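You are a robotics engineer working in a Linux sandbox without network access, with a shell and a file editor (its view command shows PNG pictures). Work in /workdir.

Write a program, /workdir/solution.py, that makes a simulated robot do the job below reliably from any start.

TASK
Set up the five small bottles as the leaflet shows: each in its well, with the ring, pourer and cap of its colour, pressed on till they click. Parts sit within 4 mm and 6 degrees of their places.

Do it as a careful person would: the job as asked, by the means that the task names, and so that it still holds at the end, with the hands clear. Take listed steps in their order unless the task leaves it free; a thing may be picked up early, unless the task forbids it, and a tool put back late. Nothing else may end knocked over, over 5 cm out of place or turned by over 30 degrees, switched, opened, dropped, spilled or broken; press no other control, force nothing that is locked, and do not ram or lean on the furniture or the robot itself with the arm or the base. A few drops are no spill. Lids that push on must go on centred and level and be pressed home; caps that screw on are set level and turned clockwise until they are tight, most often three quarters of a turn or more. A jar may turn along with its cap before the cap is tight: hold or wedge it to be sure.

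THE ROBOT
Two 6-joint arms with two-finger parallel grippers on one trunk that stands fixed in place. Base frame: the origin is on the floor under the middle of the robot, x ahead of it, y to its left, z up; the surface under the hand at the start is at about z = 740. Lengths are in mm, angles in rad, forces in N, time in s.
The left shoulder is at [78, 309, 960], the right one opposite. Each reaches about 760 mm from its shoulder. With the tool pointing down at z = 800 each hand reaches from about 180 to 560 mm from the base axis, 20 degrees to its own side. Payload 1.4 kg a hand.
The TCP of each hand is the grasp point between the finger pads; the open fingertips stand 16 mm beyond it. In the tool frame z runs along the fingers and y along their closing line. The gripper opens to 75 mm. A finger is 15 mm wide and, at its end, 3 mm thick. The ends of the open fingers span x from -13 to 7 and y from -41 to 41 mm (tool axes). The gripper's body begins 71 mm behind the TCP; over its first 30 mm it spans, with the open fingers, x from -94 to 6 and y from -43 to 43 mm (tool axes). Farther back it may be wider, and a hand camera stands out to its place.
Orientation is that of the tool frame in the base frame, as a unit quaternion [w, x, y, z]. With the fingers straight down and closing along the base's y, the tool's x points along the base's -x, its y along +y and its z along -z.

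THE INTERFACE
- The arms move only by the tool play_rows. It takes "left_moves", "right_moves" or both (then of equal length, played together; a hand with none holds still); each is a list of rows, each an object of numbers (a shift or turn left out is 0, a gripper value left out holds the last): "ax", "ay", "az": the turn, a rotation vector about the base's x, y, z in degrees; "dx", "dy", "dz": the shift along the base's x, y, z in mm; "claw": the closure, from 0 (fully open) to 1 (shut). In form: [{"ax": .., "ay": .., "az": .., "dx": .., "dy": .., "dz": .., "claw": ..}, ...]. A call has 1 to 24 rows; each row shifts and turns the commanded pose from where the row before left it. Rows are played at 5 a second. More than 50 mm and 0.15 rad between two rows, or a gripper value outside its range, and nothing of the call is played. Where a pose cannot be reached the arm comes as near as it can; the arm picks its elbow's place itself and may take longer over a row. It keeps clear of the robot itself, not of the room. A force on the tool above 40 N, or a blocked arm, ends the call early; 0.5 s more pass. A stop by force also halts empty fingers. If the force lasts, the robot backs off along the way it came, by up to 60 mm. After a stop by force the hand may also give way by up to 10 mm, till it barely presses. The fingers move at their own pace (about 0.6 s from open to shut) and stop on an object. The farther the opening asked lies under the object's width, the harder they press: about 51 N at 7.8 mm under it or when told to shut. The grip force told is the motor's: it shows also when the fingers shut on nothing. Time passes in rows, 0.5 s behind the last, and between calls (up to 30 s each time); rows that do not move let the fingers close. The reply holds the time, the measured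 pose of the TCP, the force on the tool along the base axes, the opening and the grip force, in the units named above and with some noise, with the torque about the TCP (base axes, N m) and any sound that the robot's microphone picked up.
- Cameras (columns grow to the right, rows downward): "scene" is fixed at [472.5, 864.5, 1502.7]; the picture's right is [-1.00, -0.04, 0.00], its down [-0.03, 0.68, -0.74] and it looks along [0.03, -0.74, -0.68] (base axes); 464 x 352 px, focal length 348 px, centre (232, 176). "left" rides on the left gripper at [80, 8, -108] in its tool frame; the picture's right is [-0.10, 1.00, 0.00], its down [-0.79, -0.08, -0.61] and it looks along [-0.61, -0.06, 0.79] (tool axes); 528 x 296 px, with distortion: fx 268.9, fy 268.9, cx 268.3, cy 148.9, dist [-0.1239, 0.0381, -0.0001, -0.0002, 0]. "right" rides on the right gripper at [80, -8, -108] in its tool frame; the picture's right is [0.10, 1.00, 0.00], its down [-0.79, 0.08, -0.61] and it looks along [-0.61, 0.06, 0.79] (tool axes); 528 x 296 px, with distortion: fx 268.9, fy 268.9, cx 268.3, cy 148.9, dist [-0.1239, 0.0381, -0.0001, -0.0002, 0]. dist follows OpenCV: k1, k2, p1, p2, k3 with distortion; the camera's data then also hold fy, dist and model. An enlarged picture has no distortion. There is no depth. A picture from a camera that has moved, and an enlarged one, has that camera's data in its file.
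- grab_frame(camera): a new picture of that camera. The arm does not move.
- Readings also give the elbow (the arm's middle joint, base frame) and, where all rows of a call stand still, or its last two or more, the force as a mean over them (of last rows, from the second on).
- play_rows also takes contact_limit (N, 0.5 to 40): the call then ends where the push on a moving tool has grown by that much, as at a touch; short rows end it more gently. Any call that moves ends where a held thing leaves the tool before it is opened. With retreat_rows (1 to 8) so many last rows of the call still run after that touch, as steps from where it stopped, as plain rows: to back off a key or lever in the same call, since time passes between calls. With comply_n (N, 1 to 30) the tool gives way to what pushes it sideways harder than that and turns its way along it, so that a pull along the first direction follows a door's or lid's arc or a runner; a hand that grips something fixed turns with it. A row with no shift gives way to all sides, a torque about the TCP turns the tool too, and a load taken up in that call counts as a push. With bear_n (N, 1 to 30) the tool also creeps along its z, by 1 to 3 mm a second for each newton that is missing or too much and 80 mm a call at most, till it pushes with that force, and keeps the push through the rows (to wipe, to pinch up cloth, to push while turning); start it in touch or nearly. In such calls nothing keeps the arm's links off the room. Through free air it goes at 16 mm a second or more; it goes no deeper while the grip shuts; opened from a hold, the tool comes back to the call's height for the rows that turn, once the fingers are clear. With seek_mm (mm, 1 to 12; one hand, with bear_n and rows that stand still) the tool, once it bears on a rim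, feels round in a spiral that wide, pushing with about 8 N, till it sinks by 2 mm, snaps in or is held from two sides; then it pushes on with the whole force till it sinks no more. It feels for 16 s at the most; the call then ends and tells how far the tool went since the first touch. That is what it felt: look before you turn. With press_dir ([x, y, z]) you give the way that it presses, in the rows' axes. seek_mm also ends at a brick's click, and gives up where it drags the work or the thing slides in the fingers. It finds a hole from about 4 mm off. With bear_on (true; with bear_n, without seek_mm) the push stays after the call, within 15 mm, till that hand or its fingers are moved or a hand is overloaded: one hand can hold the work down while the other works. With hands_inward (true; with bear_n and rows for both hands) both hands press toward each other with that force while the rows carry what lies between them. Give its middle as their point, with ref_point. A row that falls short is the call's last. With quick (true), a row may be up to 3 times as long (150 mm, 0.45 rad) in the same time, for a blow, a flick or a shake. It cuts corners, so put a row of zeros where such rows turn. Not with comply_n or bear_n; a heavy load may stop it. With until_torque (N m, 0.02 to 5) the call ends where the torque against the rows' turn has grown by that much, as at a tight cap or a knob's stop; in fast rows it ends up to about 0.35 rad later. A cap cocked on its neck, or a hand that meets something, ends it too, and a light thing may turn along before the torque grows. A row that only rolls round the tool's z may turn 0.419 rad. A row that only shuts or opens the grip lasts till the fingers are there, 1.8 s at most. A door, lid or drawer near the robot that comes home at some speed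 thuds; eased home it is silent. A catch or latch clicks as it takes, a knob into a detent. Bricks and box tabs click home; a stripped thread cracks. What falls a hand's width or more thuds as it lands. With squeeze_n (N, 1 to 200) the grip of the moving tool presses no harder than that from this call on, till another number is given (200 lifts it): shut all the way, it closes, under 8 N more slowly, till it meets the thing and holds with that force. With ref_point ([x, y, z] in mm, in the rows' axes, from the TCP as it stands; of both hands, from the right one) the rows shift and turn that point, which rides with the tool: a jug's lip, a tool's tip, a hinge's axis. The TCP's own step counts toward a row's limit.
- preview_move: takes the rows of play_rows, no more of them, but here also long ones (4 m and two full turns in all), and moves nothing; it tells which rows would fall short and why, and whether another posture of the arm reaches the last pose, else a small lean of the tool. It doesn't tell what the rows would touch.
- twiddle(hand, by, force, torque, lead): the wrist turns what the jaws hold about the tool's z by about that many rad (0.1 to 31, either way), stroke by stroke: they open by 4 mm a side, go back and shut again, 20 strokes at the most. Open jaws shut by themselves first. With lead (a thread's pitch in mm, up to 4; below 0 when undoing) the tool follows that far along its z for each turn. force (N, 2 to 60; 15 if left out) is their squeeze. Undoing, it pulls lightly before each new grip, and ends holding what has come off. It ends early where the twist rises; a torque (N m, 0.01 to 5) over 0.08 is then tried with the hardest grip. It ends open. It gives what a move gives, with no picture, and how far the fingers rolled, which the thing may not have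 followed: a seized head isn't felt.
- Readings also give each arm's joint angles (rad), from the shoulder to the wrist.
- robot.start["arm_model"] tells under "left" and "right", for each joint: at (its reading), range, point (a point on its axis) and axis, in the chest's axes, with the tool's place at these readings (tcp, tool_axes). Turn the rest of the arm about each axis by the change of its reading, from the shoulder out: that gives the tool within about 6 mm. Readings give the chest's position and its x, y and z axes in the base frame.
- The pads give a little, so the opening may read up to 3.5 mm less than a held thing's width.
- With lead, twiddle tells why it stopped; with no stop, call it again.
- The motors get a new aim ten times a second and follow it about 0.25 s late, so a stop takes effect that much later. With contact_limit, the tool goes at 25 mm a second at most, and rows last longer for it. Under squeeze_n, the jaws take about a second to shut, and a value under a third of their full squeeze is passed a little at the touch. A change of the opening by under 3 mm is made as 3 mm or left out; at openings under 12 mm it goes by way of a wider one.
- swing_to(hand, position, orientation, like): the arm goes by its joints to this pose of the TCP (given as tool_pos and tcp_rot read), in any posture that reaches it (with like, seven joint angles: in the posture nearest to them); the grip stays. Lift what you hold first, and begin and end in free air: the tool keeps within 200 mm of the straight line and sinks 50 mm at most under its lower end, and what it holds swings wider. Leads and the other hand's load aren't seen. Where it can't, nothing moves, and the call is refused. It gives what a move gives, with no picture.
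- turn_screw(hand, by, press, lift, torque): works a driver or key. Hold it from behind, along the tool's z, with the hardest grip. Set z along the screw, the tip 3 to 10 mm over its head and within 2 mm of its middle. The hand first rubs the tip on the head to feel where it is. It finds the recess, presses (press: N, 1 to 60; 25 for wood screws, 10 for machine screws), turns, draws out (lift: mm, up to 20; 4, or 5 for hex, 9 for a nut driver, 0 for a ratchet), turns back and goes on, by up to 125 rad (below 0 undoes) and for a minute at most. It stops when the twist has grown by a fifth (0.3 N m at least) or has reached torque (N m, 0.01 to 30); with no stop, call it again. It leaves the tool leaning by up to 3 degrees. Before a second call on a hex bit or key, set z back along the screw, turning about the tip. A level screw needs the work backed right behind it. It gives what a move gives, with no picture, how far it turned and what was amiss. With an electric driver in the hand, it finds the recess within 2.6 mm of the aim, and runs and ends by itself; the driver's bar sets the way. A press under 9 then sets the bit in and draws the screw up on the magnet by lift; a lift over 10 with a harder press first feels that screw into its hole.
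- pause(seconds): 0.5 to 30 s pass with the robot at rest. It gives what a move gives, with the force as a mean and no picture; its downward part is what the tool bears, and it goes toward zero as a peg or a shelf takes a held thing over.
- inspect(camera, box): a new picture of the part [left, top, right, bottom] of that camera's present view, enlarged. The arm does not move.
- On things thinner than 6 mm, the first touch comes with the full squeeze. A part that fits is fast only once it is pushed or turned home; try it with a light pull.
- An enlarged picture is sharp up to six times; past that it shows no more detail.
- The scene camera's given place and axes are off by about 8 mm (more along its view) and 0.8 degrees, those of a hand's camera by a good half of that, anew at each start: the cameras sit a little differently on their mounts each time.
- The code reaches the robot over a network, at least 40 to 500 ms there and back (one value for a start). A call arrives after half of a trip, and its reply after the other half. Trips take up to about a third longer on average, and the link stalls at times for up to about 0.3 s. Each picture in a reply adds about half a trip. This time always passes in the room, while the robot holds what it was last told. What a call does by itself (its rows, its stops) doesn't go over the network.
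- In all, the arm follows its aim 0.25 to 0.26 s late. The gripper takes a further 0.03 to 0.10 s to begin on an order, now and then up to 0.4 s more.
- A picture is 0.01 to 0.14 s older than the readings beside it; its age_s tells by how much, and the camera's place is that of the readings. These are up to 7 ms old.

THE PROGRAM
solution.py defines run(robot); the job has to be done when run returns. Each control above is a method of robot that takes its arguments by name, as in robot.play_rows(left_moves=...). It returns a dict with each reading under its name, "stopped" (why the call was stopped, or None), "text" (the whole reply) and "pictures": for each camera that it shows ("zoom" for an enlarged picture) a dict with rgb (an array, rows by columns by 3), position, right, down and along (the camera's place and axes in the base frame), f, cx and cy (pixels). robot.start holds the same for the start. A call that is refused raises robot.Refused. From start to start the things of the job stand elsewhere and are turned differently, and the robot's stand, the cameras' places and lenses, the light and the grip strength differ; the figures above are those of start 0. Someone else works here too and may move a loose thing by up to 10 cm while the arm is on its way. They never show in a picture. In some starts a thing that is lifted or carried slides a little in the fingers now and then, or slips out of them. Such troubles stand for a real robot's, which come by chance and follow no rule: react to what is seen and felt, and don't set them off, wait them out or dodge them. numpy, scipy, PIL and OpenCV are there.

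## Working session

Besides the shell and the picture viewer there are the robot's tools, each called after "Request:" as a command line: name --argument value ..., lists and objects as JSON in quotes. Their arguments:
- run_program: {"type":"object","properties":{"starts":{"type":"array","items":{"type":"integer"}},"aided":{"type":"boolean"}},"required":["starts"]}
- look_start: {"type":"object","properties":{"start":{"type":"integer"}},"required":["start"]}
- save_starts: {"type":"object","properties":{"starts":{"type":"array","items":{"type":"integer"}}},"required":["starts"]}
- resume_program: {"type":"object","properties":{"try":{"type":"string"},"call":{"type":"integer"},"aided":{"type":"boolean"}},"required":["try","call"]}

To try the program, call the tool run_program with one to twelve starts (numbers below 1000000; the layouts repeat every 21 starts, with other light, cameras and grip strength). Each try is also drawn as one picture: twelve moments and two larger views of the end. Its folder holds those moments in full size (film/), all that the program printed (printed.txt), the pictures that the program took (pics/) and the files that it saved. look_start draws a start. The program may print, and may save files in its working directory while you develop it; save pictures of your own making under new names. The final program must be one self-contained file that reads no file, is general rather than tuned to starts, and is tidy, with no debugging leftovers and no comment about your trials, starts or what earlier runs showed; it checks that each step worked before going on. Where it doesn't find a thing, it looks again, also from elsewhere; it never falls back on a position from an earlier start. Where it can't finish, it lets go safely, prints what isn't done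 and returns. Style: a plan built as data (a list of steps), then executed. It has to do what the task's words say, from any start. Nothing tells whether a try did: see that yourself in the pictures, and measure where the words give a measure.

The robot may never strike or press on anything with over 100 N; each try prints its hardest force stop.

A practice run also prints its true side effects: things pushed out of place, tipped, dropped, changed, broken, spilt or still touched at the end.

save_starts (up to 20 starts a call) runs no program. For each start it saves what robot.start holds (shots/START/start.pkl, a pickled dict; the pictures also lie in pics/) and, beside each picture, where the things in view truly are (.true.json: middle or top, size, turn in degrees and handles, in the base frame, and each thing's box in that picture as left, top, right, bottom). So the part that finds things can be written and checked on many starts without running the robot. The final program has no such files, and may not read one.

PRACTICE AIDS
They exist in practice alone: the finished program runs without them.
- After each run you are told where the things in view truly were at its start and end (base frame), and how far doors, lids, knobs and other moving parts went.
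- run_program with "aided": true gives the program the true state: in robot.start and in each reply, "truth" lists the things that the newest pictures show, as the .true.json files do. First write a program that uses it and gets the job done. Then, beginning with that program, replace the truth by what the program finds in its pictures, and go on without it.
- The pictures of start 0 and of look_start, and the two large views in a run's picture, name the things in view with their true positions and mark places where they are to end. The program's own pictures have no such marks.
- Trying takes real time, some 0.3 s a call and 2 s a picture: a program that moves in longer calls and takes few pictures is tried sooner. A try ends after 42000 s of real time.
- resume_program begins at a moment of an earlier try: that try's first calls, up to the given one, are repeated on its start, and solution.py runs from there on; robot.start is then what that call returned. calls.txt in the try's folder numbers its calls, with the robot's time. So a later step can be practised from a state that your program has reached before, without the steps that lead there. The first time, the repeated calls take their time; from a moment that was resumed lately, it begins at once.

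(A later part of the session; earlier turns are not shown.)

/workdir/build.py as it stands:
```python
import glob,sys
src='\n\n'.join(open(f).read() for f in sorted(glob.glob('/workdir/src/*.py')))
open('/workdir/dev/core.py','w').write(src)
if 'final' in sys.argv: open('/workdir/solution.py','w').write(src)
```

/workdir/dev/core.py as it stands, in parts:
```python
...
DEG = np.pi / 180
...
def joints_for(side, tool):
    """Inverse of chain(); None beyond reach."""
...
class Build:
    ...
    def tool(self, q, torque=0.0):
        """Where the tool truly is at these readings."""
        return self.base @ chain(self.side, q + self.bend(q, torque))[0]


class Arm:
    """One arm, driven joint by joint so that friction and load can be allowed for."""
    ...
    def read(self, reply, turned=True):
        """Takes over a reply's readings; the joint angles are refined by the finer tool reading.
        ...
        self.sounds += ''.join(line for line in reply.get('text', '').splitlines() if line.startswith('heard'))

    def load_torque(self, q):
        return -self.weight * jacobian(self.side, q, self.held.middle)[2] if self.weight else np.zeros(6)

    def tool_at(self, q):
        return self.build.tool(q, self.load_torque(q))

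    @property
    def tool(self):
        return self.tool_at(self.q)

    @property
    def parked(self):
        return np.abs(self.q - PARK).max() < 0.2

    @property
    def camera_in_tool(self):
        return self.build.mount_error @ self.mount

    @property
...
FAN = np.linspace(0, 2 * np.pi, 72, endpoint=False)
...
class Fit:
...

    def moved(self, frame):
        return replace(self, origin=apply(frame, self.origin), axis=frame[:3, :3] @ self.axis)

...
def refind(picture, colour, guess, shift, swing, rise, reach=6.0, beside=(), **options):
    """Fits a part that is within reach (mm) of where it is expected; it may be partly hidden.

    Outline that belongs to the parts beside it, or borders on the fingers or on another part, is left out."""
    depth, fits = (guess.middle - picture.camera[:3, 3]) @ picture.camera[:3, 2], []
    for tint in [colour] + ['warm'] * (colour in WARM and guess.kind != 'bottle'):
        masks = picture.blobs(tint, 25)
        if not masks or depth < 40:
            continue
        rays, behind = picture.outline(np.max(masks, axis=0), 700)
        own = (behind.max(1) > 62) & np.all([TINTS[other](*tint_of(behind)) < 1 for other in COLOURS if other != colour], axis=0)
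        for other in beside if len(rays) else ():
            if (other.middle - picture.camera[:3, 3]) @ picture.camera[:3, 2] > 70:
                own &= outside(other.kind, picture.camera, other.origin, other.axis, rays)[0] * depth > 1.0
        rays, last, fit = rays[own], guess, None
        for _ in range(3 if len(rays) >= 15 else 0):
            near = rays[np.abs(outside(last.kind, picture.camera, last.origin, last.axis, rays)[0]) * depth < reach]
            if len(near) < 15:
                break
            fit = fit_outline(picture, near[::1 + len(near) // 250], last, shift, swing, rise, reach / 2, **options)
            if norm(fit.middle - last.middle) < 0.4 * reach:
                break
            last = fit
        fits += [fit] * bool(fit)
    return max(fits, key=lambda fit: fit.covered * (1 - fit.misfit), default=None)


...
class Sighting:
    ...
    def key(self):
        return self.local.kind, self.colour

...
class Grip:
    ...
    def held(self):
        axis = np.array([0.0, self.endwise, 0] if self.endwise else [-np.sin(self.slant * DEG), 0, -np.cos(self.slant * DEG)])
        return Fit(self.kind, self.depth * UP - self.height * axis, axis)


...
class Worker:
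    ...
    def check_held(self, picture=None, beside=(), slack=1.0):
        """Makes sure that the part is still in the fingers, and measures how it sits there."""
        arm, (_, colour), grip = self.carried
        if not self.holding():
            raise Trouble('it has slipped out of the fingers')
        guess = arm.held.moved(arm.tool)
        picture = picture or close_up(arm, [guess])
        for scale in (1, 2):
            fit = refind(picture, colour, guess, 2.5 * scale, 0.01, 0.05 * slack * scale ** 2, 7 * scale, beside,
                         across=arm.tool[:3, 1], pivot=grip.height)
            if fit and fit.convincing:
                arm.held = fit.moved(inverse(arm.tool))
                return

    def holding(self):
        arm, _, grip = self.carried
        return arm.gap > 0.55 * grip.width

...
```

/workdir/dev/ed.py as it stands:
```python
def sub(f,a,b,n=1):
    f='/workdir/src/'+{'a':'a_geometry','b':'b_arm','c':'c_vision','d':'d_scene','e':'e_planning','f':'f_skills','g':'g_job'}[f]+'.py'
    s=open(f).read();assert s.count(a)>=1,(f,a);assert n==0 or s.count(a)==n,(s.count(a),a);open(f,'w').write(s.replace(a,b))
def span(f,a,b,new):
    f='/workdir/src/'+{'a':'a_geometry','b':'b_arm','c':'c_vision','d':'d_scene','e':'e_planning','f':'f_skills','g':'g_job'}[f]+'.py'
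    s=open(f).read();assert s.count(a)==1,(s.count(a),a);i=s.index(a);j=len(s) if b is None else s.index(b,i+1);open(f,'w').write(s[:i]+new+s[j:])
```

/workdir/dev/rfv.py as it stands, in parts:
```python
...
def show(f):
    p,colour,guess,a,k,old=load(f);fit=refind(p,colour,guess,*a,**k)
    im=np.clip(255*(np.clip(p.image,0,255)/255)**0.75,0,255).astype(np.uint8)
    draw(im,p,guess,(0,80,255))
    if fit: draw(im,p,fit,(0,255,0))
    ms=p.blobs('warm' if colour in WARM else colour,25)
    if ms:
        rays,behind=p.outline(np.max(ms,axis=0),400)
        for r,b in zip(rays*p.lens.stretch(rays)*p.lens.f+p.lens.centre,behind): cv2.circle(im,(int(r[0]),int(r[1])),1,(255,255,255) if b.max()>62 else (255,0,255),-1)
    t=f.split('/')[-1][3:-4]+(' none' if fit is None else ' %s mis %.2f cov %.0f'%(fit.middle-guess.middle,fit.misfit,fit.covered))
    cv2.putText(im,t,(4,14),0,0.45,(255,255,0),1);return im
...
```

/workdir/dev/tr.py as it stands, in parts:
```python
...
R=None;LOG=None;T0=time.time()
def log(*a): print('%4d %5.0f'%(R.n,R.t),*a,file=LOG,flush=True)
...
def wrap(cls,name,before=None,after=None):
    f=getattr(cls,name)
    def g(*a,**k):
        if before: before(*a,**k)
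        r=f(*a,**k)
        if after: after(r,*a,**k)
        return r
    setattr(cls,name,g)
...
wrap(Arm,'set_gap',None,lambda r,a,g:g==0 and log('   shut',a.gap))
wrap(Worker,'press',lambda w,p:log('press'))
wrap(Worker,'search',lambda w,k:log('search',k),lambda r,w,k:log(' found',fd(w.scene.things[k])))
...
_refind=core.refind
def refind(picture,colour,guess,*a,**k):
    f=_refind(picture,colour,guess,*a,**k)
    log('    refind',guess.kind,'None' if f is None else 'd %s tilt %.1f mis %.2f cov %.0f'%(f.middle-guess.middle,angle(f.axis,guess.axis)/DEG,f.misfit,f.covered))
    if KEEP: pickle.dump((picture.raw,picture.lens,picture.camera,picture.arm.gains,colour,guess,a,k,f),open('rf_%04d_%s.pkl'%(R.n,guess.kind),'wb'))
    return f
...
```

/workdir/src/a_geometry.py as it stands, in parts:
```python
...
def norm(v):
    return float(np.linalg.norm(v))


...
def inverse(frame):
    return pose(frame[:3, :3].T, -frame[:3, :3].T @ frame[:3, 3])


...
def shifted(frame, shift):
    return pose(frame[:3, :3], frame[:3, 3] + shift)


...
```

Request:
run_program --starts '[32,42,37,39,38,51,47,63]'

```text
start 32: the program ran to its end; ended at 1580 s after 1160 calls; force stops 0; side effects: none; picture: runs/052_start32/film.png
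truly, at the start (base frame, mm): small vodka bottle middle [581.0, -196.0, 817.0], turned 77.0 degrees; orange neck ring middle [405.0, 110.0, 748.0], turned 58.0 degrees; small schnapps bottle middle [484.0, 582.0, 817.0], turned 0.0 degrees; red neck ring middle [422.0, 454.0, 748.0], turned 148.0 degrees; small puree bottle middle [339.0, 136.0, 817.0], turned 135.0 degrees; purple neck ring middle [414.0, 363.0, 748.0], turned -29.0 degrees; small cordial bottle middle [505.0, 482.0, 817.0], turned -114.0 degrees; green neck ring middle [633.0, 483.0, 748.0], turned -123.0 degrees; small syrup bottle middle [551.0, 700.0, 817.0], turned -12.0 degrees; blue neck ring middle [468.0, 403.0, 748.0], turned -80.0 degrees; orange pourer middle [384.0, -191.0, 753.0], turned 34.0 degrees; orange dust cap middle [622.0, 381.0, 749.0], turned -37.0 degrees; red pourer middle [437.0, -51.0, 752.0], turned 67.0 degrees; red dust cap middle [367.0, 261.0, 749.0], turned 132.0 degrees; purple pourer middle [609.0, -71.0, 753.0], turned 132.0 degrees; purple dust cap middle [481.0, 276.0, 749.0], turned -174.0 degrees
truly, at the end (base frame, mm): small vodka bottle middle [583.0, 328.0, 823.0], turned 124.0 degrees; orange neck ring middle [583.0, 328.0, 880.0], turned 90.0 degrees; small schnapps bottle middle [563.0, 258.0, 823.0], turned -40.0 degrees; red neck ring middle [563.0, 258.0, 880.0], turned 121.0 degrees; small puree bottle middle [545.0, 189.0, 823.0], turned 153.0 degrees; purple neck ring middle [545.0, 190.0, 880.0], turned -53.0 degrees; small cordial bottle middle [527.0, 120.0, 823.0], turned -157.0 degrees; green neck ring middle [527.0, 120.0, 880.0], turned -162.0 degrees; small syrup bottle middle [508.0, 50.0, 823.0], turned -80.0 degrees; blue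 neck ring middle [508.0, 50.0, 880.0], turned -124.0 degrees; orange pourer middle [583.0, 328.0, 911.0], turned 150.0 degrees; orange dust cap middle [583.0, 328.0, 932.0], turned 160.0 degrees; red pourer middle [563.0, 258.0, 911.0], turned -155.0 degrees; red dust cap middle [563.0, 258.0, 932.0], turned -163.0 degrees; purple pourer middle [545.0, 189.0, 911.0], turned 154.0 degrees; purple dust cap middle [545.0, 189.0, 932.0], turned 143.0 degrees
[249] the purple bottle: it is not before the fingers
[284] the green bottle: it is not before the fingers
[667] the purple pourer: it lies differently now
[973] the purple cap: it is not before the fingers
[1160] All five bottles are set up.
calls 1160 sim 1580 real 1175 cpu 81

start 42: the program ran to its end; ended at 1653 s after 1191 calls; force stops 0; side effects: none; picture: runs/052_start42/film.png
truly, at the start (base frame, mm): small vodka bottle middle [493.0, -267.0, 817.0], turned 54.0 degrees; orange neck ring middle [729.0, 266.0, 748.0], turned 53.0 degrees; small schnapps bottle middle [478.0, 210.0, 817.0], turned 88.0 degrees; red neck ring middle [790.0, 394.0, 748.0], turned -34.0 degrees; small puree bottle middle [563.0, -225.0, 817.0], turned 180.0 degrees; purple neck ring middle [382.0, 52.0, 748.0], turned -104.0 degrees; small cordial bottle middle [584.0, 357.0, 817.0], turned 92.0 degrees; green neck ring middle [443.0, 374.0, 748.0], turned -179.0 degrees; small syrup bottle middle [551.0, 459.0, 817.0], turned -14.0 degrees; blue neck ring middle [436.0, 114.0, 748.0], turned -150.0 degrees; orange pourer middle [269.0, -133.0, 752.0], turned 102.0 degrees; orange dust cap middle [728.0, 338.0, 749.0], turned 66.0 degrees; red pourer middle [337.0, -302.0, 753.0], turned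 111.0 degrees; red dust cap middle [490.0, 65.0, 749.0], turned 176.0 degrees; purple pourer middle [499.0, -152.0, 753.0], turned -172.0 degrees; purple dust cap middle [452.0, 491.0, 749.0], turned 74.0 degrees
truly, at the end (base frame, mm): small vodka bottle middle [617.0, 220.0, 823.0], turned 84.0 degrees; orange neck ring middle [618.0, 221.0, 880.0], turned 63.0 degrees; small schnapps bottle middle [599.0, 152.0, 823.0], turned 86.0 degrees; red neck ring middle [600.0, 151.0, 880.0], turned -57.0 degrees; small puree bottle middle [581.0, 82.0, 823.0], turned -155.0 degrees; purple neck ring middle [582.0, 82.0, 880.0], turned -89.0 degrees; small cordial bottle middle [562.0, 12.0, 823.0], turned 56.0 degrees; green neck ring middle [563.0, 12.0, 880.0], turned 142.0 degrees; small syrup bottle middle [544.0, -56.0, 823.0], turned -68.0 degrees; blue neck ring middle [544.0, -56.0, 880.0], turned -171.0 degrees; orange pourer middle [617.0, 220.0, 911.0], turned -147.0 degrees; orange dust cap middle [617.0, 220.0, 932.0], turned -119.0 degrees; red pourer middle [599.0, 152.0, 911.0], turned -161.0 degrees; red dust cap middle [599.0, 152.0, 932.0], turned -167.0 degrees; purple pourer middle [581.0, 82.0, 911.0], turned 1.0 degrees; purple dust cap middle [581.0, 82.0, 932.0], turned 157.0 degrees
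[247] the purple bottle did not go in; lining it up again
[678] the purple pourer: the right arm was stopped: stopped in row 1 (right hand): the held thing left the tool; the commanded pose is now the measured one
[811] the blue pourer: it lies differently now
[955] the red cap: it is not before the fingers
[979] the red cap: it lies differently now
[1191] All five bottles are set up.
calls 1191 sim 1653 real 1182 cpu 82

start 37: the program ran to its end; ended at 1566 s after 1230 calls; force stops 0; side effects: none; picture: runs/052_start37/film.png
truly, at the start (base frame, mm): small vodka bottle middle [414.0, -173.0, 817.0], turned 171.0 degrees; orange neck ring middle [366.0, 210.0, 748.0], turned 119.0 degrees; small schnapps bottle middle [487.0, 484.0, 817.0], turned 127.0 degrees; red neck ring middle [400.0, 442.0, 748.0], turned 2.0 degrees; small puree bottle middle [532.0, -93.0, 817.0], turned -76.0 degrees; purple neck ring middle [405.0, 107.0, 748.0], turned -117.0 degrees; small cordial bottle middle [609.0, 568.0, 817.0], turned -63.0 degrees; green neck ring middle [395.0, 275.0, 748.0], turned -40.0 degrees; small syrup bottle middle [631.0, 461.0, 817.0], turned 119.0 degrees; blue neck ring middle [479.0, 320.0, 748.0], turned -164.0 degrees; orange pourer middle [441.0, -46.0, 753.0], turned 115.0 degrees; orange dust cap middle [341.0, 130.0, 749.0], turned 178.0 degrees; red pourer middle [275.0, 110.0, 752.0], turned 93.0 degrees; red dust cap middle [447.0, 246.0, 749.0], turned 83.0 degrees; purple pourer middle [369.0, -83.0, 753.0], turned 100.0 degrees; purple dust cap middle [348.0, 319.0, 749.0], turned 40.0 degrees
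truly, at the end (base frame, mm): small vodka bottle middle [582.0, 328.0, 823.0], turned -132.0 degrees; orange neck ring middle [583.0, 328.0, 880.0], turned 138.0 degrees; small schnapps bottle middle [563.0, 258.0, 823.0], turned 100.0 degrees; red neck ring middle [564.0, 259.0, 880.0], turned -34.0 degrees; small puree bottle middle [545.0, 189.0, 823.0], turned -50.0 degrees; purple neck ring middle [544.0, 189.0, 880.0], turned -99.0 degrees; small cordial bottle middle [526.0, 120.0, 823.0], turned -111.0 degrees; green neck ring middle [527.0, 119.0, 880.0], turned -57.0 degrees; small syrup bottle middle [508.0, 51.0, 823.0], turned 74.0 degrees; blue neck ring middle [509.0, 51.0, 880.0], turned 164.0 degrees; orange pourer middle [582.0, 328.0, 911.0], turned -122.0 degrees; orange dust cap middle [582.0, 328.0, 932.0], turned -158.0 degrees; red pourer middle [563.0, 258.0, 911.0], turned 164.0 degrees; red dust cap middle [563.0, 258.0, 932.0], turned 172.0 degrees; purple pourer middle [545.0, 189.0, 911.0], turned 132.0 degrees; purple dust cap middle [545.0, 189.0, 932.0], turned 167.0 degrees
[218] the red bottle did not go in; lining it up again
[234] the red bottle did not go in; lining it up again
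[245] the red bottle did not go in; lining it up again
[261] the red bottle did not go in; lining it up again
[277] the red bottle did not go in; lining it up again
[290] the red bottle did not go in; lining it up again
[293] the red bottle: it does not go in
[491] the red ring: it is not before the fingers
[496] the red ring: it is not where it was
[1078] the green cap: the left arm met something
[1111] the green cap: it lies differently now
[1230] All five bottles are set up.
calls 1230 sim 1566 real 1205 cpu 79

start 39: the program ran to its end; ended at 1274 s after 1017 calls; force stops 0; side effects: none; picture: runs/052_start39/film.png
truly, at the start (base frame, mm): small vodka bottle middle [494.0, -381.0, 817.0], turned -176.0 degrees; orange neck ring middle [378.0, 102.0, 748.0], turned -93.0 degrees; small schnapps bottle middle [617.0, 482.0, 817.0], turned -47.0 degrees; red neck ring middle [429.0, 171.0, 748.0], turned -174.0 degrees; small puree bottle middle [377.0, -381.0, 817.0], turned -113.0 degrees; purple neck ring middle [427.0, 61.0, 748.0], turned -42.0 degrees; small cordial bottle middle [654.0, 359.0, 817.0], turned -148.0 degrees; green neck ring middle [350.0, -34.0, 748.0], turned 108.0 degrees; small syrup bottle middle [490.0, 364.0, 817.0], turned -76.0 degrees; blue neck ring middle [473.0, 272.0, 748.0], turned -166.0 degrees; orange pourer middle [335.0, -295.0, 753.0], turned 130.0 degrees; orange dust cap middle [334.0, 181.0, 749.0], turned -54.0 degrees; red pourer middle [254.0, -407.0, 753.0], turned 12.0 degrees; red dust cap middle [270.0, -9.0, 749.0], turned -148.0 degrees; purple pourer middle [398.0, -193.0, 753.0], turned -31.0 degrees; purple dust cap middle [608.0, 148.0, 749.0], turned -133.0 degrees
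truly, at the end (base frame, mm): small vodka bottle middle [548.0, 150.0, 823.0], turned -109.0 degrees; orange neck ring middle [549.0, 150.0, 880.0], turned -79.0 degrees; small schnapps bottle middle [528.0, 82.0, 823.0], turned -90.0 degrees; red neck ring middle [529.0, 82.0, 880.0], turned -179.0 degrees; small puree bottle middle [510.0, 11.0, 823.0], turned -67.0 degrees; purple neck ring middle [510.0, 11.0, 880.0], turned -41.0 degrees; small cordial bottle middle [492.0, -57.0, 823.0], turned 154.0 degrees; green neck ring middle [491.0, -57.0, 880.0], turned 93.0 degrees; small syrup bottle middle [473.0, -126.0, 823.0], turned -126.0 degrees; blue neck ring middle [473.0, -127.0, 880.0], turned 153.0 degrees; orange pourer middle [548.0, 150.0, 911.0], turned 176.0 degrees; orange dust cap middle [548.0, 150.0, 932.0], turned 165.0 degrees; red pourer middle [528.0, 82.0, 911.0], turned -141.0 degrees; red dust cap middle [528.0, 82.0, 932.0], turned 169.0 degrees; purple pourer middle [510.0, 11.0, 911.0], turned -180.0 degrees; purple dust cap middle [510.0, 11.0, 932.0], turned 136.0 degrees
[1017] All five bottles are set up.
calls 1017 sim 1274 real 1000 cpu 93

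start 38: the program ran to its end; ended at 1856 s after 1180 calls; force stops 0; side effects: none; picture: runs/052_start38/film.png
truly, at the start (base frame, mm): small vodka bottle middle [541.0, -329.0, 817.0], turned -122.0 degrees; orange neck ring middle [453.0, 222.0, 748.0], turned -167.0 degrees; small schnapps bottle middle [690.0, 456.0, 817.0], turned 51.0 degrees; red neck ring middle [563.0, 302.0, 748.0], turned -59.0 degrees; small puree bottle middle [494.0, -228.0, 817.0], turned -83.0 degrees; purple neck ring middle [348.0, 169.0, 748.0], turned 91.0 degrees; small cordial bottle middle [423.0, 328.0, 817.0], turned -74.0 degrees; green neck ring middle [536.0, 403.0, 748.0], turned -120.0 degrees; small syrup bottle middle [677.0, 306.0, 817.0], turned -13.0 degrees; blue neck ring middle [395.0, 117.0, 748.0], turned 7.0 degrees; orange dust cap middle [490.0, 283.0, 749.0], turned -34.0 degrees; red pourer middle [413.0, -176.0, 753.0], turned -143.0 degrees; red dust cap middle [273.0, -51.0, 749.0], turned -156.0 degrees; purple pourer middle [266.0, -345.0, 753.0], turned -87.0 degrees; purple dust cap middle [631.0, 237.0, 749.0], turned -174.0 degrees; green pourer middle [585.0, -176.0, 753.0], turned 76.0 degrees
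truly, at the end (base frame, mm): small vodka bottle middle [582.0, 186.0, 823.0], turned -75.0 degrees; orange neck ring middle [583.0, 186.0, 880.0], turned -169.0 degrees; small schnapps bottle middle [564.0, 117.0, 823.0], turned 18.0 degrees; red neck ring middle [564.0, 117.0, 880.0], turned -79.0 degrees; small puree bottle middle [545.0, 46.0, 823.0], turned -58.0 degrees; purple neck ring middle [545.0, 47.0, 880.0], turned 68.0 degrees; small cordial bottle middle [526.0, -22.0, 823.0], turned -113.0 degrees; green neck ring middle [527.0, -22.0, 880.0], turned -165.0 degrees; small syrup bottle middle [508.0, -91.0, 823.0], turned -56.0 degrees; blue neck ring middle [507.0, -91.0, 880.0], turned -23.0 degrees; orange pourer middle [582.0, 186.0, 911.0], turned -138.0 degrees; orange dust cap middle [582.0, 186.0, 932.0], turned 166.0 degrees; red pourer middle [564.0, 117.0, 911.0], turned -174.0 degrees; red dust cap middle [564.0, 117.0, 932.0], turned -176.0 degrees; purple pourer middle [545.0, 46.0, 911.0], turned -145.0 degrees; purple dust cap middle [545.0, 46.0, 932.0], turned 135.0 degrees
[183] the orange bottle did not go in; lining it up again
[540] the orange pourer: it lies differently now
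[801] the blue pourer: it lies differently now
[1105] the blue cap: it is not where it was
[1180] All five bottles are set up.
calls 1180 sim 1856 real 1315 cpu 81

start 51: the program ran to its end; ended at 1460 s after 1164 calls; force stops 0; side effects: none; picture: runs/052_start51/film.png
truly, at the start (base frame, mm): small vodka bottle middle [539.0, -286.0, 817.0], turned 137.0 degrees; orange neck ring middle [386.0, 195.0, 748.0], turned -173.0 degrees; small schnapps bottle middle [619.0, 412.0, 817.0], turned -74.0 degrees; red neck ring middle [462.0, 597.0, 748.0], turned 129.0 degrees; small puree bottle middle [555.0, -190.0, 817.0], turned -170.0 degrees; purple neck ring middle [334.0, 136.0, 748.0], turned 5.0 degrees; small cordial bottle middle [479.0, 495.0, 817.0], turned -79.0 degrees; green neck ring middle [427.0, 297.0, 748.0], turned -121.0 degrees; small syrup bottle middle [544.0, 553.0, 817.0], turned -72.0 degrees; blue neck ring middle [362.0, 370.0, 748.0], turned -85.0 degrees; orange pourer middle [216.0, -239.0, 752.0], turned 116.0 degrees; orange dust cap middle [448.0, 425.0, 749.0], turned 134.0 degrees; red pourer middle [234.0, -50.0, 753.0], turned 25.0 degrees; red dust cap middle [623.0, 274.0, 749.0], turned -85.0 degrees; purple pourer middle [255.0, 49.0, 752.0], turned -62.0 degrees; purple dust cap middle [386.0, 474.0, 749.0], turned 145.0 degrees
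truly, at the end (base frame, mm): small vodka bottle middle [547.0, 291.0, 823.0], turned -172.0 degrees; orange neck ring middle [548.0, 291.0, 880.0], turned -156.0 degrees; small schnapps bottle middle [528.0, 222.0, 823.0], turned -92.0 degrees; red neck ring middle [529.0, 222.0, 880.0], turned 84.0 degrees; small puree bottle middle [510.0, 153.0, 823.0], turned -144.0 degrees; purple neck ring middle [510.0, 153.0, 880.0], turned 33.0 degrees; small cordial bottle middle [491.0, 84.0, 823.0], turned -131.0 degrees; green neck ring middle [492.0, 84.0, 880.0], turned -147.0 degrees; small syrup bottle middle [473.0, 14.0, 823.0], turned -137.0 degrees; blue neck ring middle [473.0, 14.0, 880.0], turned -148.0 degrees; orange pourer middle [547.0, 291.0, 911.0], turned -165.0 degrees; orange dust cap middle [547.0, 291.0, 932.0], turned 172.0 degrees; red pourer middle [528.0, 222.0, 911.0], turned -142.0 degrees; red dust cap middle [528.0, 222.0, 932.0], turned 148.0 degrees; purple pourer middle [510.0, 153.0, 911.0], turned -136.0 degrees; purple dust cap middle [510.0, 153.0, 932.0], turned 165.0 degrees
[238] the red bottle did not go in; lining it up again
[320] the green bottle did not go in; lining it up again
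[746] the green pourer: it lies differently now
[1005] the green cap: it is not before the fingers
[1164] All five bottles are set up.
calls 1164 sim 1460 real 1153 cpu 88

start 47: the program ran to its end; ended at 1598 s after 1120 calls; force stops 0; side effects: none; picture: runs/052_start47/film.png
truly, at the start (base frame, mm): small vodka bottle middle [527.0, -216.0, 817.0], turned 52.0 degrees; orange neck ring middle [392.0, 333.0, 748.0], turned -40.0 degrees; small schnapps bottle middle [400.0, 221.0, 817.0], turned 111.0 degrees; red neck ring middle [500.0, 427.0, 748.0], turned 136.0 degrees; small puree bottle middle [601.0, -100.0, 817.0], turned -75.0 degrees; purple neck ring middle [468.0, 316.0, 748.0], turned 56.0 degrees; small cordial bottle middle [463.0, 662.0, 817.0], turned -141.0 degrees; green neck ring middle [599.0, 454.0, 748.0], turned 141.0 degrees; small syrup bottle middle [702.0, 361.0, 817.0], turned 127.0 degrees; blue neck ring middle [422.0, 515.0, 748.0], turned -45.0 degrees; orange pourer middle [468.0, -166.0, 753.0], turned -10.0 degrees; orange dust cap middle [649.0, 289.0, 749.0], turned -113.0 degrees; red pourer middle [383.0, -238.0, 752.0], turned 111.0 degrees; red dust cap middle [311.0, 243.0, 749.0], turned -7.0 degrees; purple pourer middle [306.0, 72.0, 752.0], turned -175.0 degrees; purple dust cap middle [275.0, 99.0, 749.0], turned 39.0 degrees
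truly, at the end (base frame, mm): small vodka bottle middle [583.0, 327.0, 823.0], turned 105.0 degrees; orange neck ring middle [584.0, 327.0, 880.0], turned -42.0 degrees; small schnapps bottle middle [564.0, 258.0, 823.0], turned 120.0 degrees; red neck ring middle [564.0, 257.0, 880.0], turned 115.0 degrees; small puree bottle middle [546.0, 188.0, 823.0], turned -53.0 degrees; purple neck ring middle [546.0, 187.0, 880.0], turned 41.0 degrees; small cordial bottle middle [526.0, 119.0, 823.0], turned 156.0 degrees; green neck ring middle [527.0, 118.0, 880.0], turned 104.0 degrees; small syrup bottle middle [508.0, 50.0, 823.0], turned 92.0 degrees; blue neck ring middle [508.0, 50.0, 880.0], turned -105.0 degrees; orange pourer middle [583.0, 327.0, 911.0], turned 164.0 degrees; orange dust cap middle [583.0, 327.0, 932.0], turned 159.0 degrees; red pourer middle [564.0, 258.0, 911.0], turned -141.0 degrees; red dust cap middle [564.0, 258.0, 932.0], turned 176.0 degrees; purple pourer middle [546.0, 188.0, 911.0], turned 178.0 degrees; purple dust cap middle [546.0, 188.0, 932.0], turned 160.0 degrees
[340] the blue bottle did not go in; lining it up again
[1120] All five bottles are set up.
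calls 1120 sim 1598 real 1179 cpu 89

start 63: the program ran to its end; ended at 1739 s after 1255 calls; force stops 0; side effects: none; picture: runs/052_start63/film.png
truly, at the start (base frame, mm): small vodka bottle middle [493.0, -267.0, 817.0], turned 54.0 degrees; orange neck ring middle [729.0, 266.0, 748.0], turned 53.0 degrees; small schnapps bottle middle [478.0, 210.0, 817.0], turned 88.0 degrees; red neck ring middle [790.0, 394.0, 748.0], turned -34.0 degrees; small puree bottle middle [563.0, -225.0, 817.0], turned 180.0 degrees; purple neck ring middle [382.0, 52.0, 748.0], turned -104.0 degrees; small cordial bottle middle [584.0, 357.0, 817.0], turned 92.0 degrees; green neck ring middle [443.0, 374.0, 748.0], turned -179.0 degrees; small syrup bottle middle [551.0, 459.0, 817.0], turned -14.0 degrees; blue neck ring middle [436.0, 114.0, 748.0], turned -150.0 degrees; orange dust cap middle [728.0, 338.0, 749.0], turned 66.0 degrees; red pourer middle [337.0, -302.0, 753.0], turned 111.0 degrees; red dust cap middle [490.0, 65.0, 749.0], turned 176.0 degrees; purple pourer middle [499.0, -152.0, 753.0], turned -172.0 degrees; purple dust cap middle [452.0, 491.0, 749.0], turned 74.0 degrees; green pourer middle [359.0, -49.0, 752.0], turned 7.0 degrees
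truly, at the end (base frame, mm): small vodka bottle middle [618.0, 222.0, 823.0], turned 87.0 degrees; orange neck ring middle [618.0, 221.0, 880.0], turned 65.0 degrees; small schnapps bottle middle [599.0, 152.0, 823.0], turned 86.0 degrees; red neck ring middle [599.0, 151.0, 880.0], turned -59.0 degrees; small puree bottle middle [581.0, 81.0, 823.0], turned -155.0 degrees; purple neck ring middle [580.0, 82.0, 880.0], turned -93.0 degrees; small cordial bottle middle [562.0, 14.0, 823.0], turned 56.0 degrees; green neck ring middle [562.0, 15.0, 880.0], turned 142.0 degrees; small syrup bottle middle [544.0, -56.0, 823.0], turned -69.0 degrees; blue neck ring middle [544.0, -56.0, 880.0], turned -171.0 degrees; orange pourer middle [618.0, 222.0, 911.0], turned -149.0 degrees; orange dust cap middle [618.0, 222.0, 932.0], turned -121.0 degrees; red pourer middle [599.0, 152.0, 911.0], turned -98.0 degrees; red dust cap middle [599.0, 152.0, 932.0], turned -172.0 degrees; purple pourer middle [581.0, 81.0, 911.0], turned 25.0 degrees; purple dust cap middle [581.0, 81.0, 932.0], turned 157.0 degrees
[846] the blue pourer: it lies differently now
[874] the blue pourer: it lies differently now
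[939] the orange cap: the left arm met something
[1043] the red cap: it lies differently now
[1255] All five bottles are set up.
calls 1255 sim 1739 real 1258 cpu 85
```

```bash
cd /workdir; awk '($1>=192 && $1<=345)' runs/052_start37/trace.txt | cut -c1-150; ls runs/052_start37/film; for s in 42 38 51 47; do grep -B4 -A5 "bottle did not" runs/052_start$s/trace.txt | grep -E "hover|lowered" ; echo; done
```

```text
 194   217  measure bottle [486.7 475.2 740. ] ax [  0   0 100] mis 0.07 cov 225 was [485.6 474.7 740. ]
 197   221  last look [-22.8   9.3 124.   -3.5  92.   -0. ]
 198   221     refind bottle d [-1.2 -0.  -1. ] tilt 0.2 mis 0.05 cov 84
 200   224  reached err [-0.3  0.4 -0.2] turn 0.4
 201   226    shut 24.0
 202   226     refind bottle d [-0.7 -0.3 -0.9] tilt 0.2 mis 0.04 cov 92
 203   228  picked gap 24.0 bottle [111.9  -0.1  96.8] ax [-77   0 -64] mis 0.04 cov 92
 203   228 put_in
 207   235     refind bottle d [ 5.   0.9 11.2] tilt 2.1 mis 0.45 cov 58
 207   235  sight [0. 0. 0.] held bottle [99.4  2.  93.2] ax [-75  -1 -67] mis 0.45 cov 58
 216   243  hover [ 4.3  0.4 38.9] lean 7.2 
 218   247  lowered False [12.6 -0.6 19.2]
 218   247 !! the red bottle did not go in; lining it up again
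 223   251     refind bottle d [-5.5 -0.4  4. ] tilt 4.6 mis 0.52 cov 51
 223   251     refind bottle d [16.5  0.1  8.9] tilt 12.0 mis 0.80 cov 45
 223   251  sight [0. 0. 0.] held bottle [99.4  2.  93.2] ax [-75  -1 -67] mis 0.45 cov 58
 232   259  hover [ 4.2 -0.6 35. ] lean 7.2 
 234   264  lowered False [12.7 -1.2 19. ]
 234   264 !! the red bottle did not go in; lining it up again
 239   268     refind bottle d [-5.5  0.2  4. ] tilt 4.2 mis 0.54 cov 51
 239   268     refind bottle d [7.7 0.5 7.9] tilt 4.1 mis 0.77 cov 39
 239   268  sight [0. 0. 0.] held bottle [99.4  2.  93.2] ax [-75  -1 -67] mis 0.45 cov 58
 243   272  hover [ 3.3 -0.1 34.5] lean 7.5 
 245   276  lowered False [14.1 -0.8 18.8]
 245   276 !! the red bottle did not go in; lining it up again
 250   280     refind bottle d [-6.7  0.1  7.1] tilt 5.2 mis 0.55 cov 53
 250   280     refind bottle d [12.   0.6  6.5] tilt 8.3 mis 0.77 cov 51
 250   280  sight [0. 0. 0.] held bottle [99.4  2.  93.2] ax [-75  -1 -67] mis 0.45 cov 58
 259   288  hover [ 5.5 -0.2 34.5] lean 7.0 
 261   293  lowered False [21.1 -1.3 18.4]
 261   293 !! the red bottle did not go in; lining it up again
 266   297     refind bottle d [-8.8 -1.2  6. ] tilt 5.9 mis 0.55 cov 48
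 266   297     refind bottle d [13.8 -0.8  8. ] tilt 9.6 mis 0.79 cov 47
 266   297  sight [0. 0. 0.] held bottle [99.4  2.  93.2] ax [-75  -1 -67] mis 0.45 cov 58
 275   305  hover [ 4.9  0.9 34.6] lean 7.2 
 277   310  lowered False [22.7 -1.1 18.1]
 277   310 !! the red bottle did not go in; lining it up again
 282   314     refind bottle d [-10.7   0.4   4.5] tilt 7.2 mis 0.56 cov 45
 282   314     refind bottle d [12.1  1.   6.9] tilt 8.2 mis 0.80 cov 43
 282   314  sight [0. 0. 0.] held bottle [99.4  2.  93.2] ax [-75  -1 -67] mis 0.45 cov 58
 285   316     refind bottle d [-10.1  -0.1   7.4] tilt 6.9 mis 0.53 cov 47
 285   316     refind bottle d [13.4  0.4 10. ] tilt 9.9 mis 0.80 cov 47
 285   316  sight [0. 0. 0.] held bottle [99.4  2.  93.2] ax [-75  -1 -67] mis 0.45 cov 58
 288   319  hover [ 3.3 -2.5 34.5] lean 7.2 
 290   324  lowered False [26.5 -3.6 21.2]
 290   324 !! the red bottle did not go in; lining it up again
 293   327 !! the red bottle: it does not go in
 294   329 put_down
 298   337     refind bottle d [-9.3 10.8  1.2] tilt 10.1 mis 0.22 cov 42
 303   349  left at bottle [ 445. -185.  740.] ax [  0   0 100] mis 1.00 cov 0
 303   349 pick ('bottle', 'red') left 60 c0.3 gap42 
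 307   353  measure bottle [ 451.3 -195.6  740. ] ax [  0   0 100] mis 0.09 cov 231 was [ 445. -185.  740.]
 309   354  measure bottle [ 451.2 -195.5  740. ] ax [  0   0 100] mis 0.09 cov 222 was [ 451.3 -195.6  740. ]
 312   357  last look [51.2 38.6 89.9 -8.2 91.7  0.9]
 313   357     refind bottle d [0.1 0.2 0.1] tilt 0.2 mis 0.16 cov 106
 314   359    settle from [ 1.  -2.5  5. ]
 317   362    settle from [ 0.7 -2.6  4.5]
 318   363  reached err [ 0.8 -0.3  0.3] turn 0.5
 319   364    shut 24.0
 320   364     refind bottle d [0.3 0.5 0.2] tilt 0.3 mis 0.27 cov 86
 321   366  picked gap 24.0 bottle [122.5   0.8  76.4] ax [-86   0 -50] mis 0.27 cov 86
 321   366 put_in
 325   375     refind bottle d [ 1.8  0.2 -5.6] tilt 1.6 mis 0.16 cov 91
 325   375  sight [0. 0. 0.] held bottle [124.8   1.5  82.7] ax [-85  -1 -53] mis 0.16 cov 91
 328   377     refind bottle d [-0.1  0.3  0.5] tilt 0.1 mis 0.08 cov 93
 328   377  sight [0. 0. 0.] held bottle [124.5   1.9  82.4] ax [-85  -1 -53] mis 0.08 cov 93
 337   385  hover [-1.4 -0.2 30.3] lean 8.2 
 341   394  lowered True [-1.8 -0.3 -0.8]
00_0s.png
01_51s.png
02_95s.png
03_187s.png
04_259s.png
05_399s.png
06_546s.png
07_787s.png
08_920s.png
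09_1135s.png
10_1326s.png
11_1566s.png
 245   287  hover [ 0.9  0.9 32.2] lean 7.7 
 247   291  lowered False [ 4.4  3.5 17.2]
 254   297  hover [-0.4  0.5 28.7] lean 8.2 
 258   307  lowered True [ 1.5 -1.2  0.1]

 181   244  hover [ 0.1  0.2 30.1] lean 8.7 
 183   248  lowered False [ 5.7  5.1 23.2]
 197   265  hover [-0.7 -0.6 33.2] lean 6.1 
 201   278  lowered True [ 2.1 -2.6  0.3]

 236   256  hover [ 7.1 -2.  31.7] lean 6.6 
 238   260  lowered False [10.7 -2.5 20.7]
 245   266  hover [ 2.1 -0.7 31.8] lean 7.5 
 249   275  lowered True [-2.5  0.2 -2.1]
 318   356  hover [ 3.3 -1.2 32.5] lean 7.4 
 320   360  lowered False [ 4.5 -2.5 19.6]
 332   370  hover [ 2.2 -1.5 31.4] lean 7.4 
 336   378  lowered True [-1.7  1.6 -1.4]

 338   437  hover [ 6.4 -3.3 32.6] lean 6.8 
 340   441  lowered False [ 7.8 -4.  21.4]
 348   450  hover [ 1.1 -1.2 31.3] lean 7.8 
 352   460  lowered True [-2.7  2.2 -0.1]
```

View /workdir/runs/052_start37/film.png

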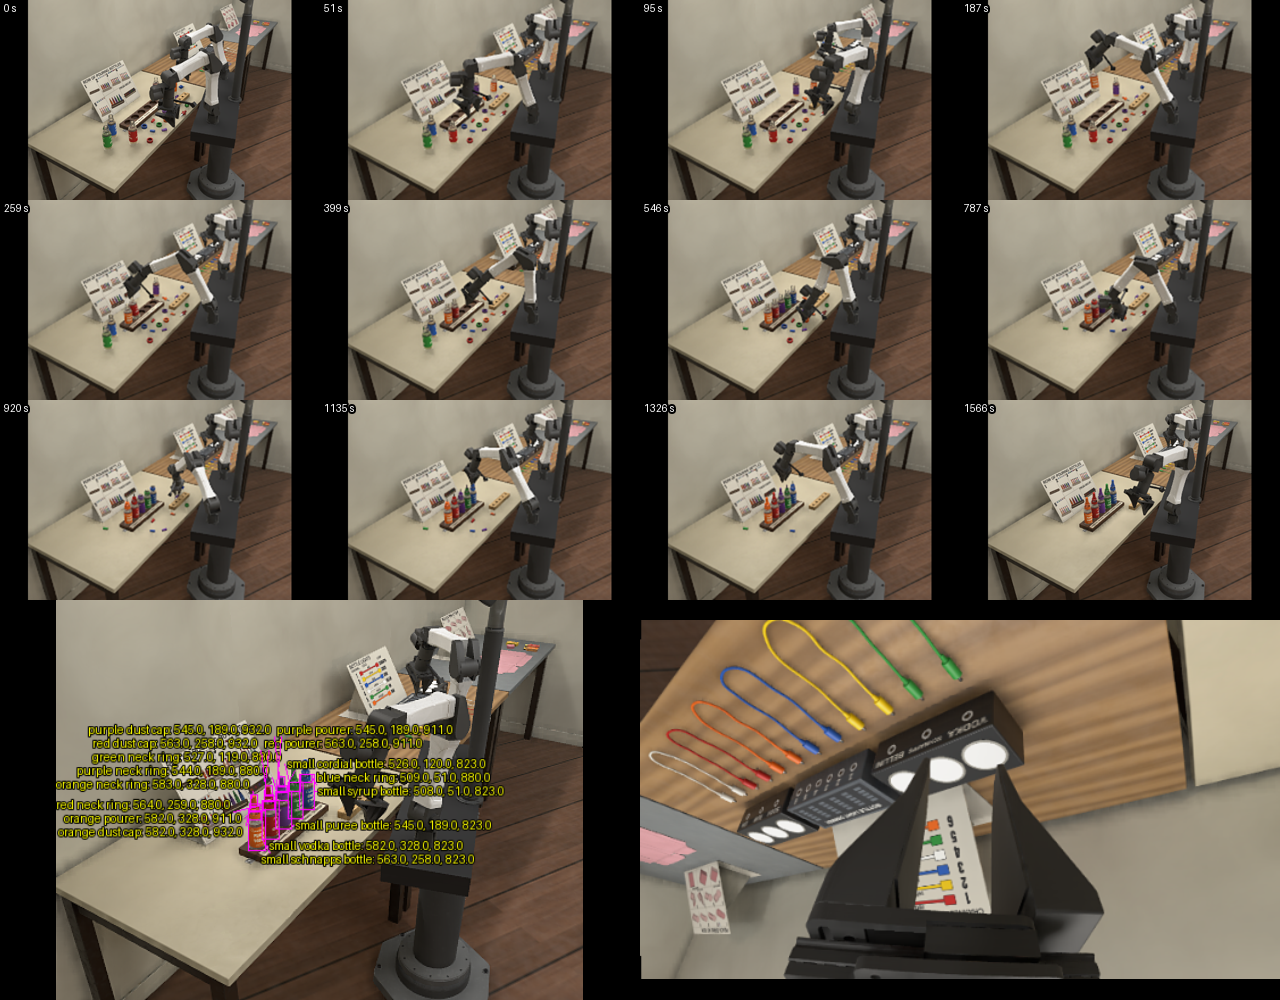

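```bash
cd /workdir/dev; sed -i "s/ms=p.blobs('warm' if colour in WARM else colour,25)/ms=p.blobs('warm' if colour in WARM and guess.kind!='bottle' else colour,25)/" rfv.py; python3 rfv.py ../pics/rf.png ../runs/052_start37/rf_0{202,207,223,298,320,325}_bottle.pkl; grep -h "hover" ../runs/052_start*/trace.txt | awk '{print}' | grep -E "lean [5-9]\.[0-9]" | head -0; for s in 32 42 39 38 51 47 63; do awk '$1<400' ../runs/052_start$s/trace.txt | grep -E "pick \('bottle|sight|hover|lowered" | awk '/pick/{printf "\n%s %s %s: ",$5,$6,$7} /sight/{n=$1} /hover/{printf "trims %d %s %s %s %s| ",$1-n-1,$4,$5,$6,$7} /lowered/{printf "%s ",$4}' ; done
```

```text
'orange') left 70: trims 0 [ 1.3 0.9 31.4]| True 
'red') left 50: trims 2 [ 2.2 -0.2 31.| True 
'purple') left 50: 
'purple') left 50: trims 1 [ 1.8 -0.3 32.5]| True 
'green') left 50: 
'green') left 50: trims 4 [ 1.9 -1. 30.8]| True 
'blue') left 50: trims 0 [ 1.3 -1.6 31.4]| True trims 1 [ 0.1 0.2 40.| True 
'orange') left 70: trims 4 [ 1. 0.6 32.1]| True 
'red') left 50: trims 7 [ 0.1 -0.2 30.6]| True 
'purple') right 70: trims 1 [ 0.9 0.9 32.2]| False trims 1 [-0.4 0.5 28.7] lean| True 
'green') left 60: trims 1 [ 0.5 0.1 31.2]| True 
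'blue') left 60: trims 1 [ 1.2 -1.4 32.2]| True trims 2 [-0.5 0.5 37.7] lean| True 
'orange') right 70: trims 0 [ 0.1 0.4 30.6]| True 
'red') left 50: trims 8 [-0.2 -0.2 28.2] lean| True 
'purple') right 50: trims 4 [ 0.7 0.8 31.4]| True 
'green') left 50: trims 4 [ 1. -0.3 32.3]| True 
'blue') left 60: trims 5 [ 0.9 -1.2 31.1]| True trims 2 [-0.4 0.1 39.1] lean| True 
'orange') right 80: trims 2 [ 0.1 0.2 30.1]| False trims 8 [-0.7 -0.6 33.2] lean| True 
'red') left 50: trims 1 [ 0.7 -0.7 30.1]| True 
'purple') right 60: trims 2 [ 0.3 -0.2 30.8]| True 
'green') left 50: trims 8 [ 2.2 -1.5 28.7]| True 
'blue') left 60: trims 0 [ 1.4 -0.4 33.3]| True trims 1 [-0.4 -0.1 39. ]| True trims 2 [-0.5 0.6 39.7] lean| 
'orange') left 80: trims 1 [ 3.2 -0.1 33.2]| True 
'red') left 50: trims 8 [ 7.1 -2. 31.7]| False trims 1 [ 2.1 -0.7 31.8]| True 
'purple') left 60: trims 2 [ 1.6 -0.5 29.9]| True 
'green') left 50: trims 8 [ 3.3 -1.2 32.5]| False trims 6 [ 2.2 -1.5 31.4]| True 
'blue') left 50: trims 6 [ 1.5 -1.4 34.5]| True 
'orange') left 70: trims 1 [ 2.5 0.5 33.5]| True 
'red') left 50: trims 0 [ 1.1 -0.5 31.3]| True 
'purple') left 60: trims 6 [ 1.7 -0.6 31.4]| True 
'green') left 50: trims 0 [ 1.8 -1. 31.7]| True 
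'blue') left 50: trims 8 [ 6.4 -3.3 32.6]| False trims 2 [ 1.1 -1.2 31.3]| True trims 1 [-0.6 0.2 39.5] lean| True 
'orange') left 70: trims 6 [ 1.3 0. 33.6]| True 
'red') left 50: trims 8 [ 0.7 -2.8 34.| True 
'purple') right 70: trims 6 [ 0.8 1. 33.8]| True 
'green') left 60: trims 1 [ 1. -0.2 29.6]| True 
'blue') left 60: trims 1 [ 0.4 -1.2 30.7]| True trims 1 [ 0. -0.2 39.1]| True 
```

View /workdir/pics/rf.png

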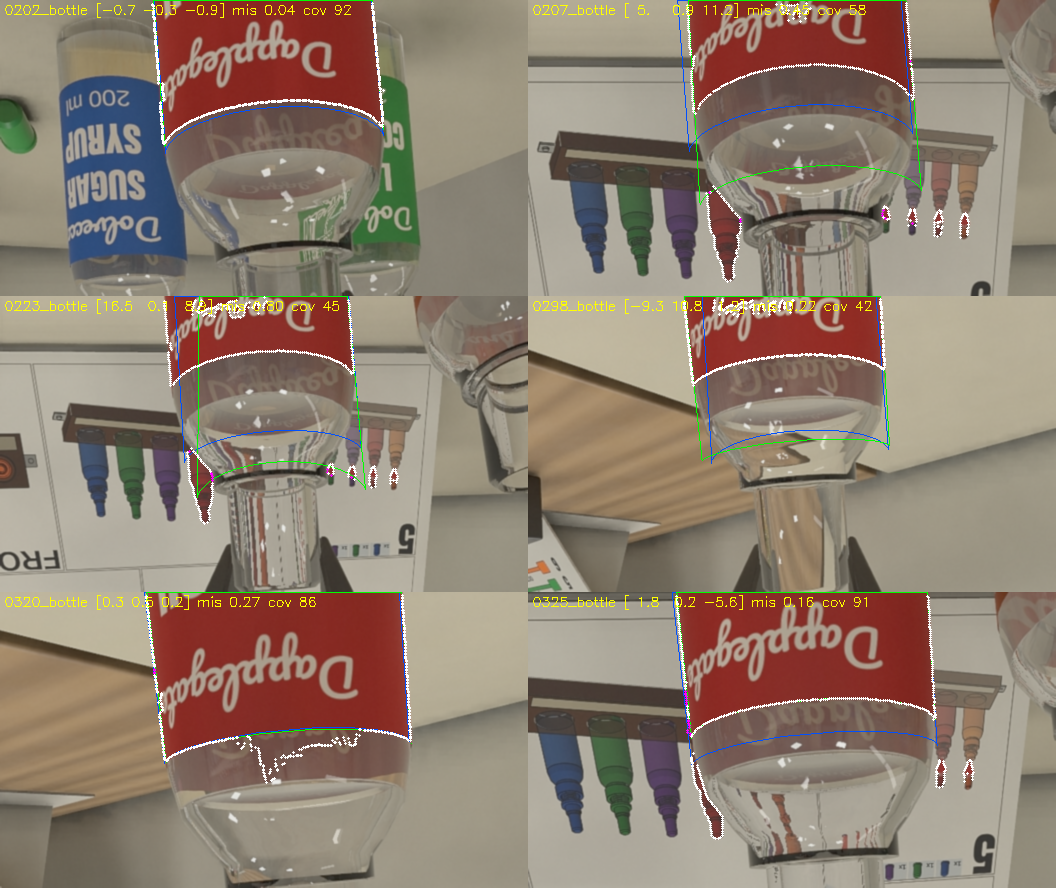

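```bash
cd /workdir/dev; cat > /tmp/e4.py <<'E'
import sys;sys.path.insert(0,'/workdir/dev')
from ed import *
span('f',"        for scale in (1, 2):\n            fit = refind(picture, colour, guess, 2.5","    def holding(",'''        fits = []
        for slide, loose in ((0, 1), (0, 4), (6, 1), (12, 2)):
            for turn in FAN[::12] if slide else FAN[:1]:
                start = arm.held.moved(shifted(arm.tool, slide * arm.tool[:3, :3] @ (np.cos(turn), 0, np.sin(turn))))
                fit = refind(picture, colour, start, 2.5, 0.01, 0.05 * slack * loose, 6 + loose, beside,
                             across=arm.tool[:3, 1], pivot=grip.height)
                if fit and fit.convincing:
                    fits.append((fit.merit * (1 - 0.01 * norm(fit.middle - guess.middle)), len(fits), fit))
            if fits and max(fits)[2].misfit < 0.3 and max(fits)[0] > 0.75 * arm.held.merit:
                break
        if fits:
            arm.held = max(fits)[2].moved(inverse(arm.tool))

''')
sub('c',"""    def moved(self, frame):""","""    @property
    def merit(self):
        return self.covered * (1 - self.misfit)

    def moved(self, frame):""")
sub('c',"key=lambda fit: fit.covered * (1 - fit.misfit), default=None","key=lambda fit: fit.merit, default=None")
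E
python3 /tmp/e4.py; cd ..; python3 build.py; cd dev; python3 - <<'E'
s=open('tr.py').read()
s=s.replace("wrap(Worker,'press',","""_nudge=Arm.nudge
def nudge(a,ch):
    q=a.q.copy();c0=joints_for(a.side,a.aim);_nudge(a,ch);c1=joints_for(a.side,a.aim)
    if TRIM: log('     nudge',a.name,'w%.1f'%a.weight,' '.join('j%d want %.2f got %.2f lag %.2f>%.2f |'%(j+1,ch[j]/DEG,(a.q[j]-q[j])/DEG,(c0[j]-q[j])/DEG,(c1[j]-a.q[j])/DEG) for j in range(6) if ch[j] or abs(a.q[j]-q[j])>0.12*DEG))
Arm.nudge=nudge;TRIM=False
wrap(Worker,'press',""",1)
s=s.replace("""    log('    refind',guess.kind,""","""    if 'across' in k and _refind.__dict__.get('n')==R.n: return f
    if 'across' in k: _refind.n=R.n
    log('    refind',guess.kind,""")
open('tr.py','w').write(s)
E
cat > ../solution.py <<'E'
import sys;sys.path.insert(0,'/workdir/dev')
import tr
tr.TRIM=True
tr.ONLY=lambda s:s.key[0]=='bottle'
run=tr.run
E
```

```text
(no output)
```

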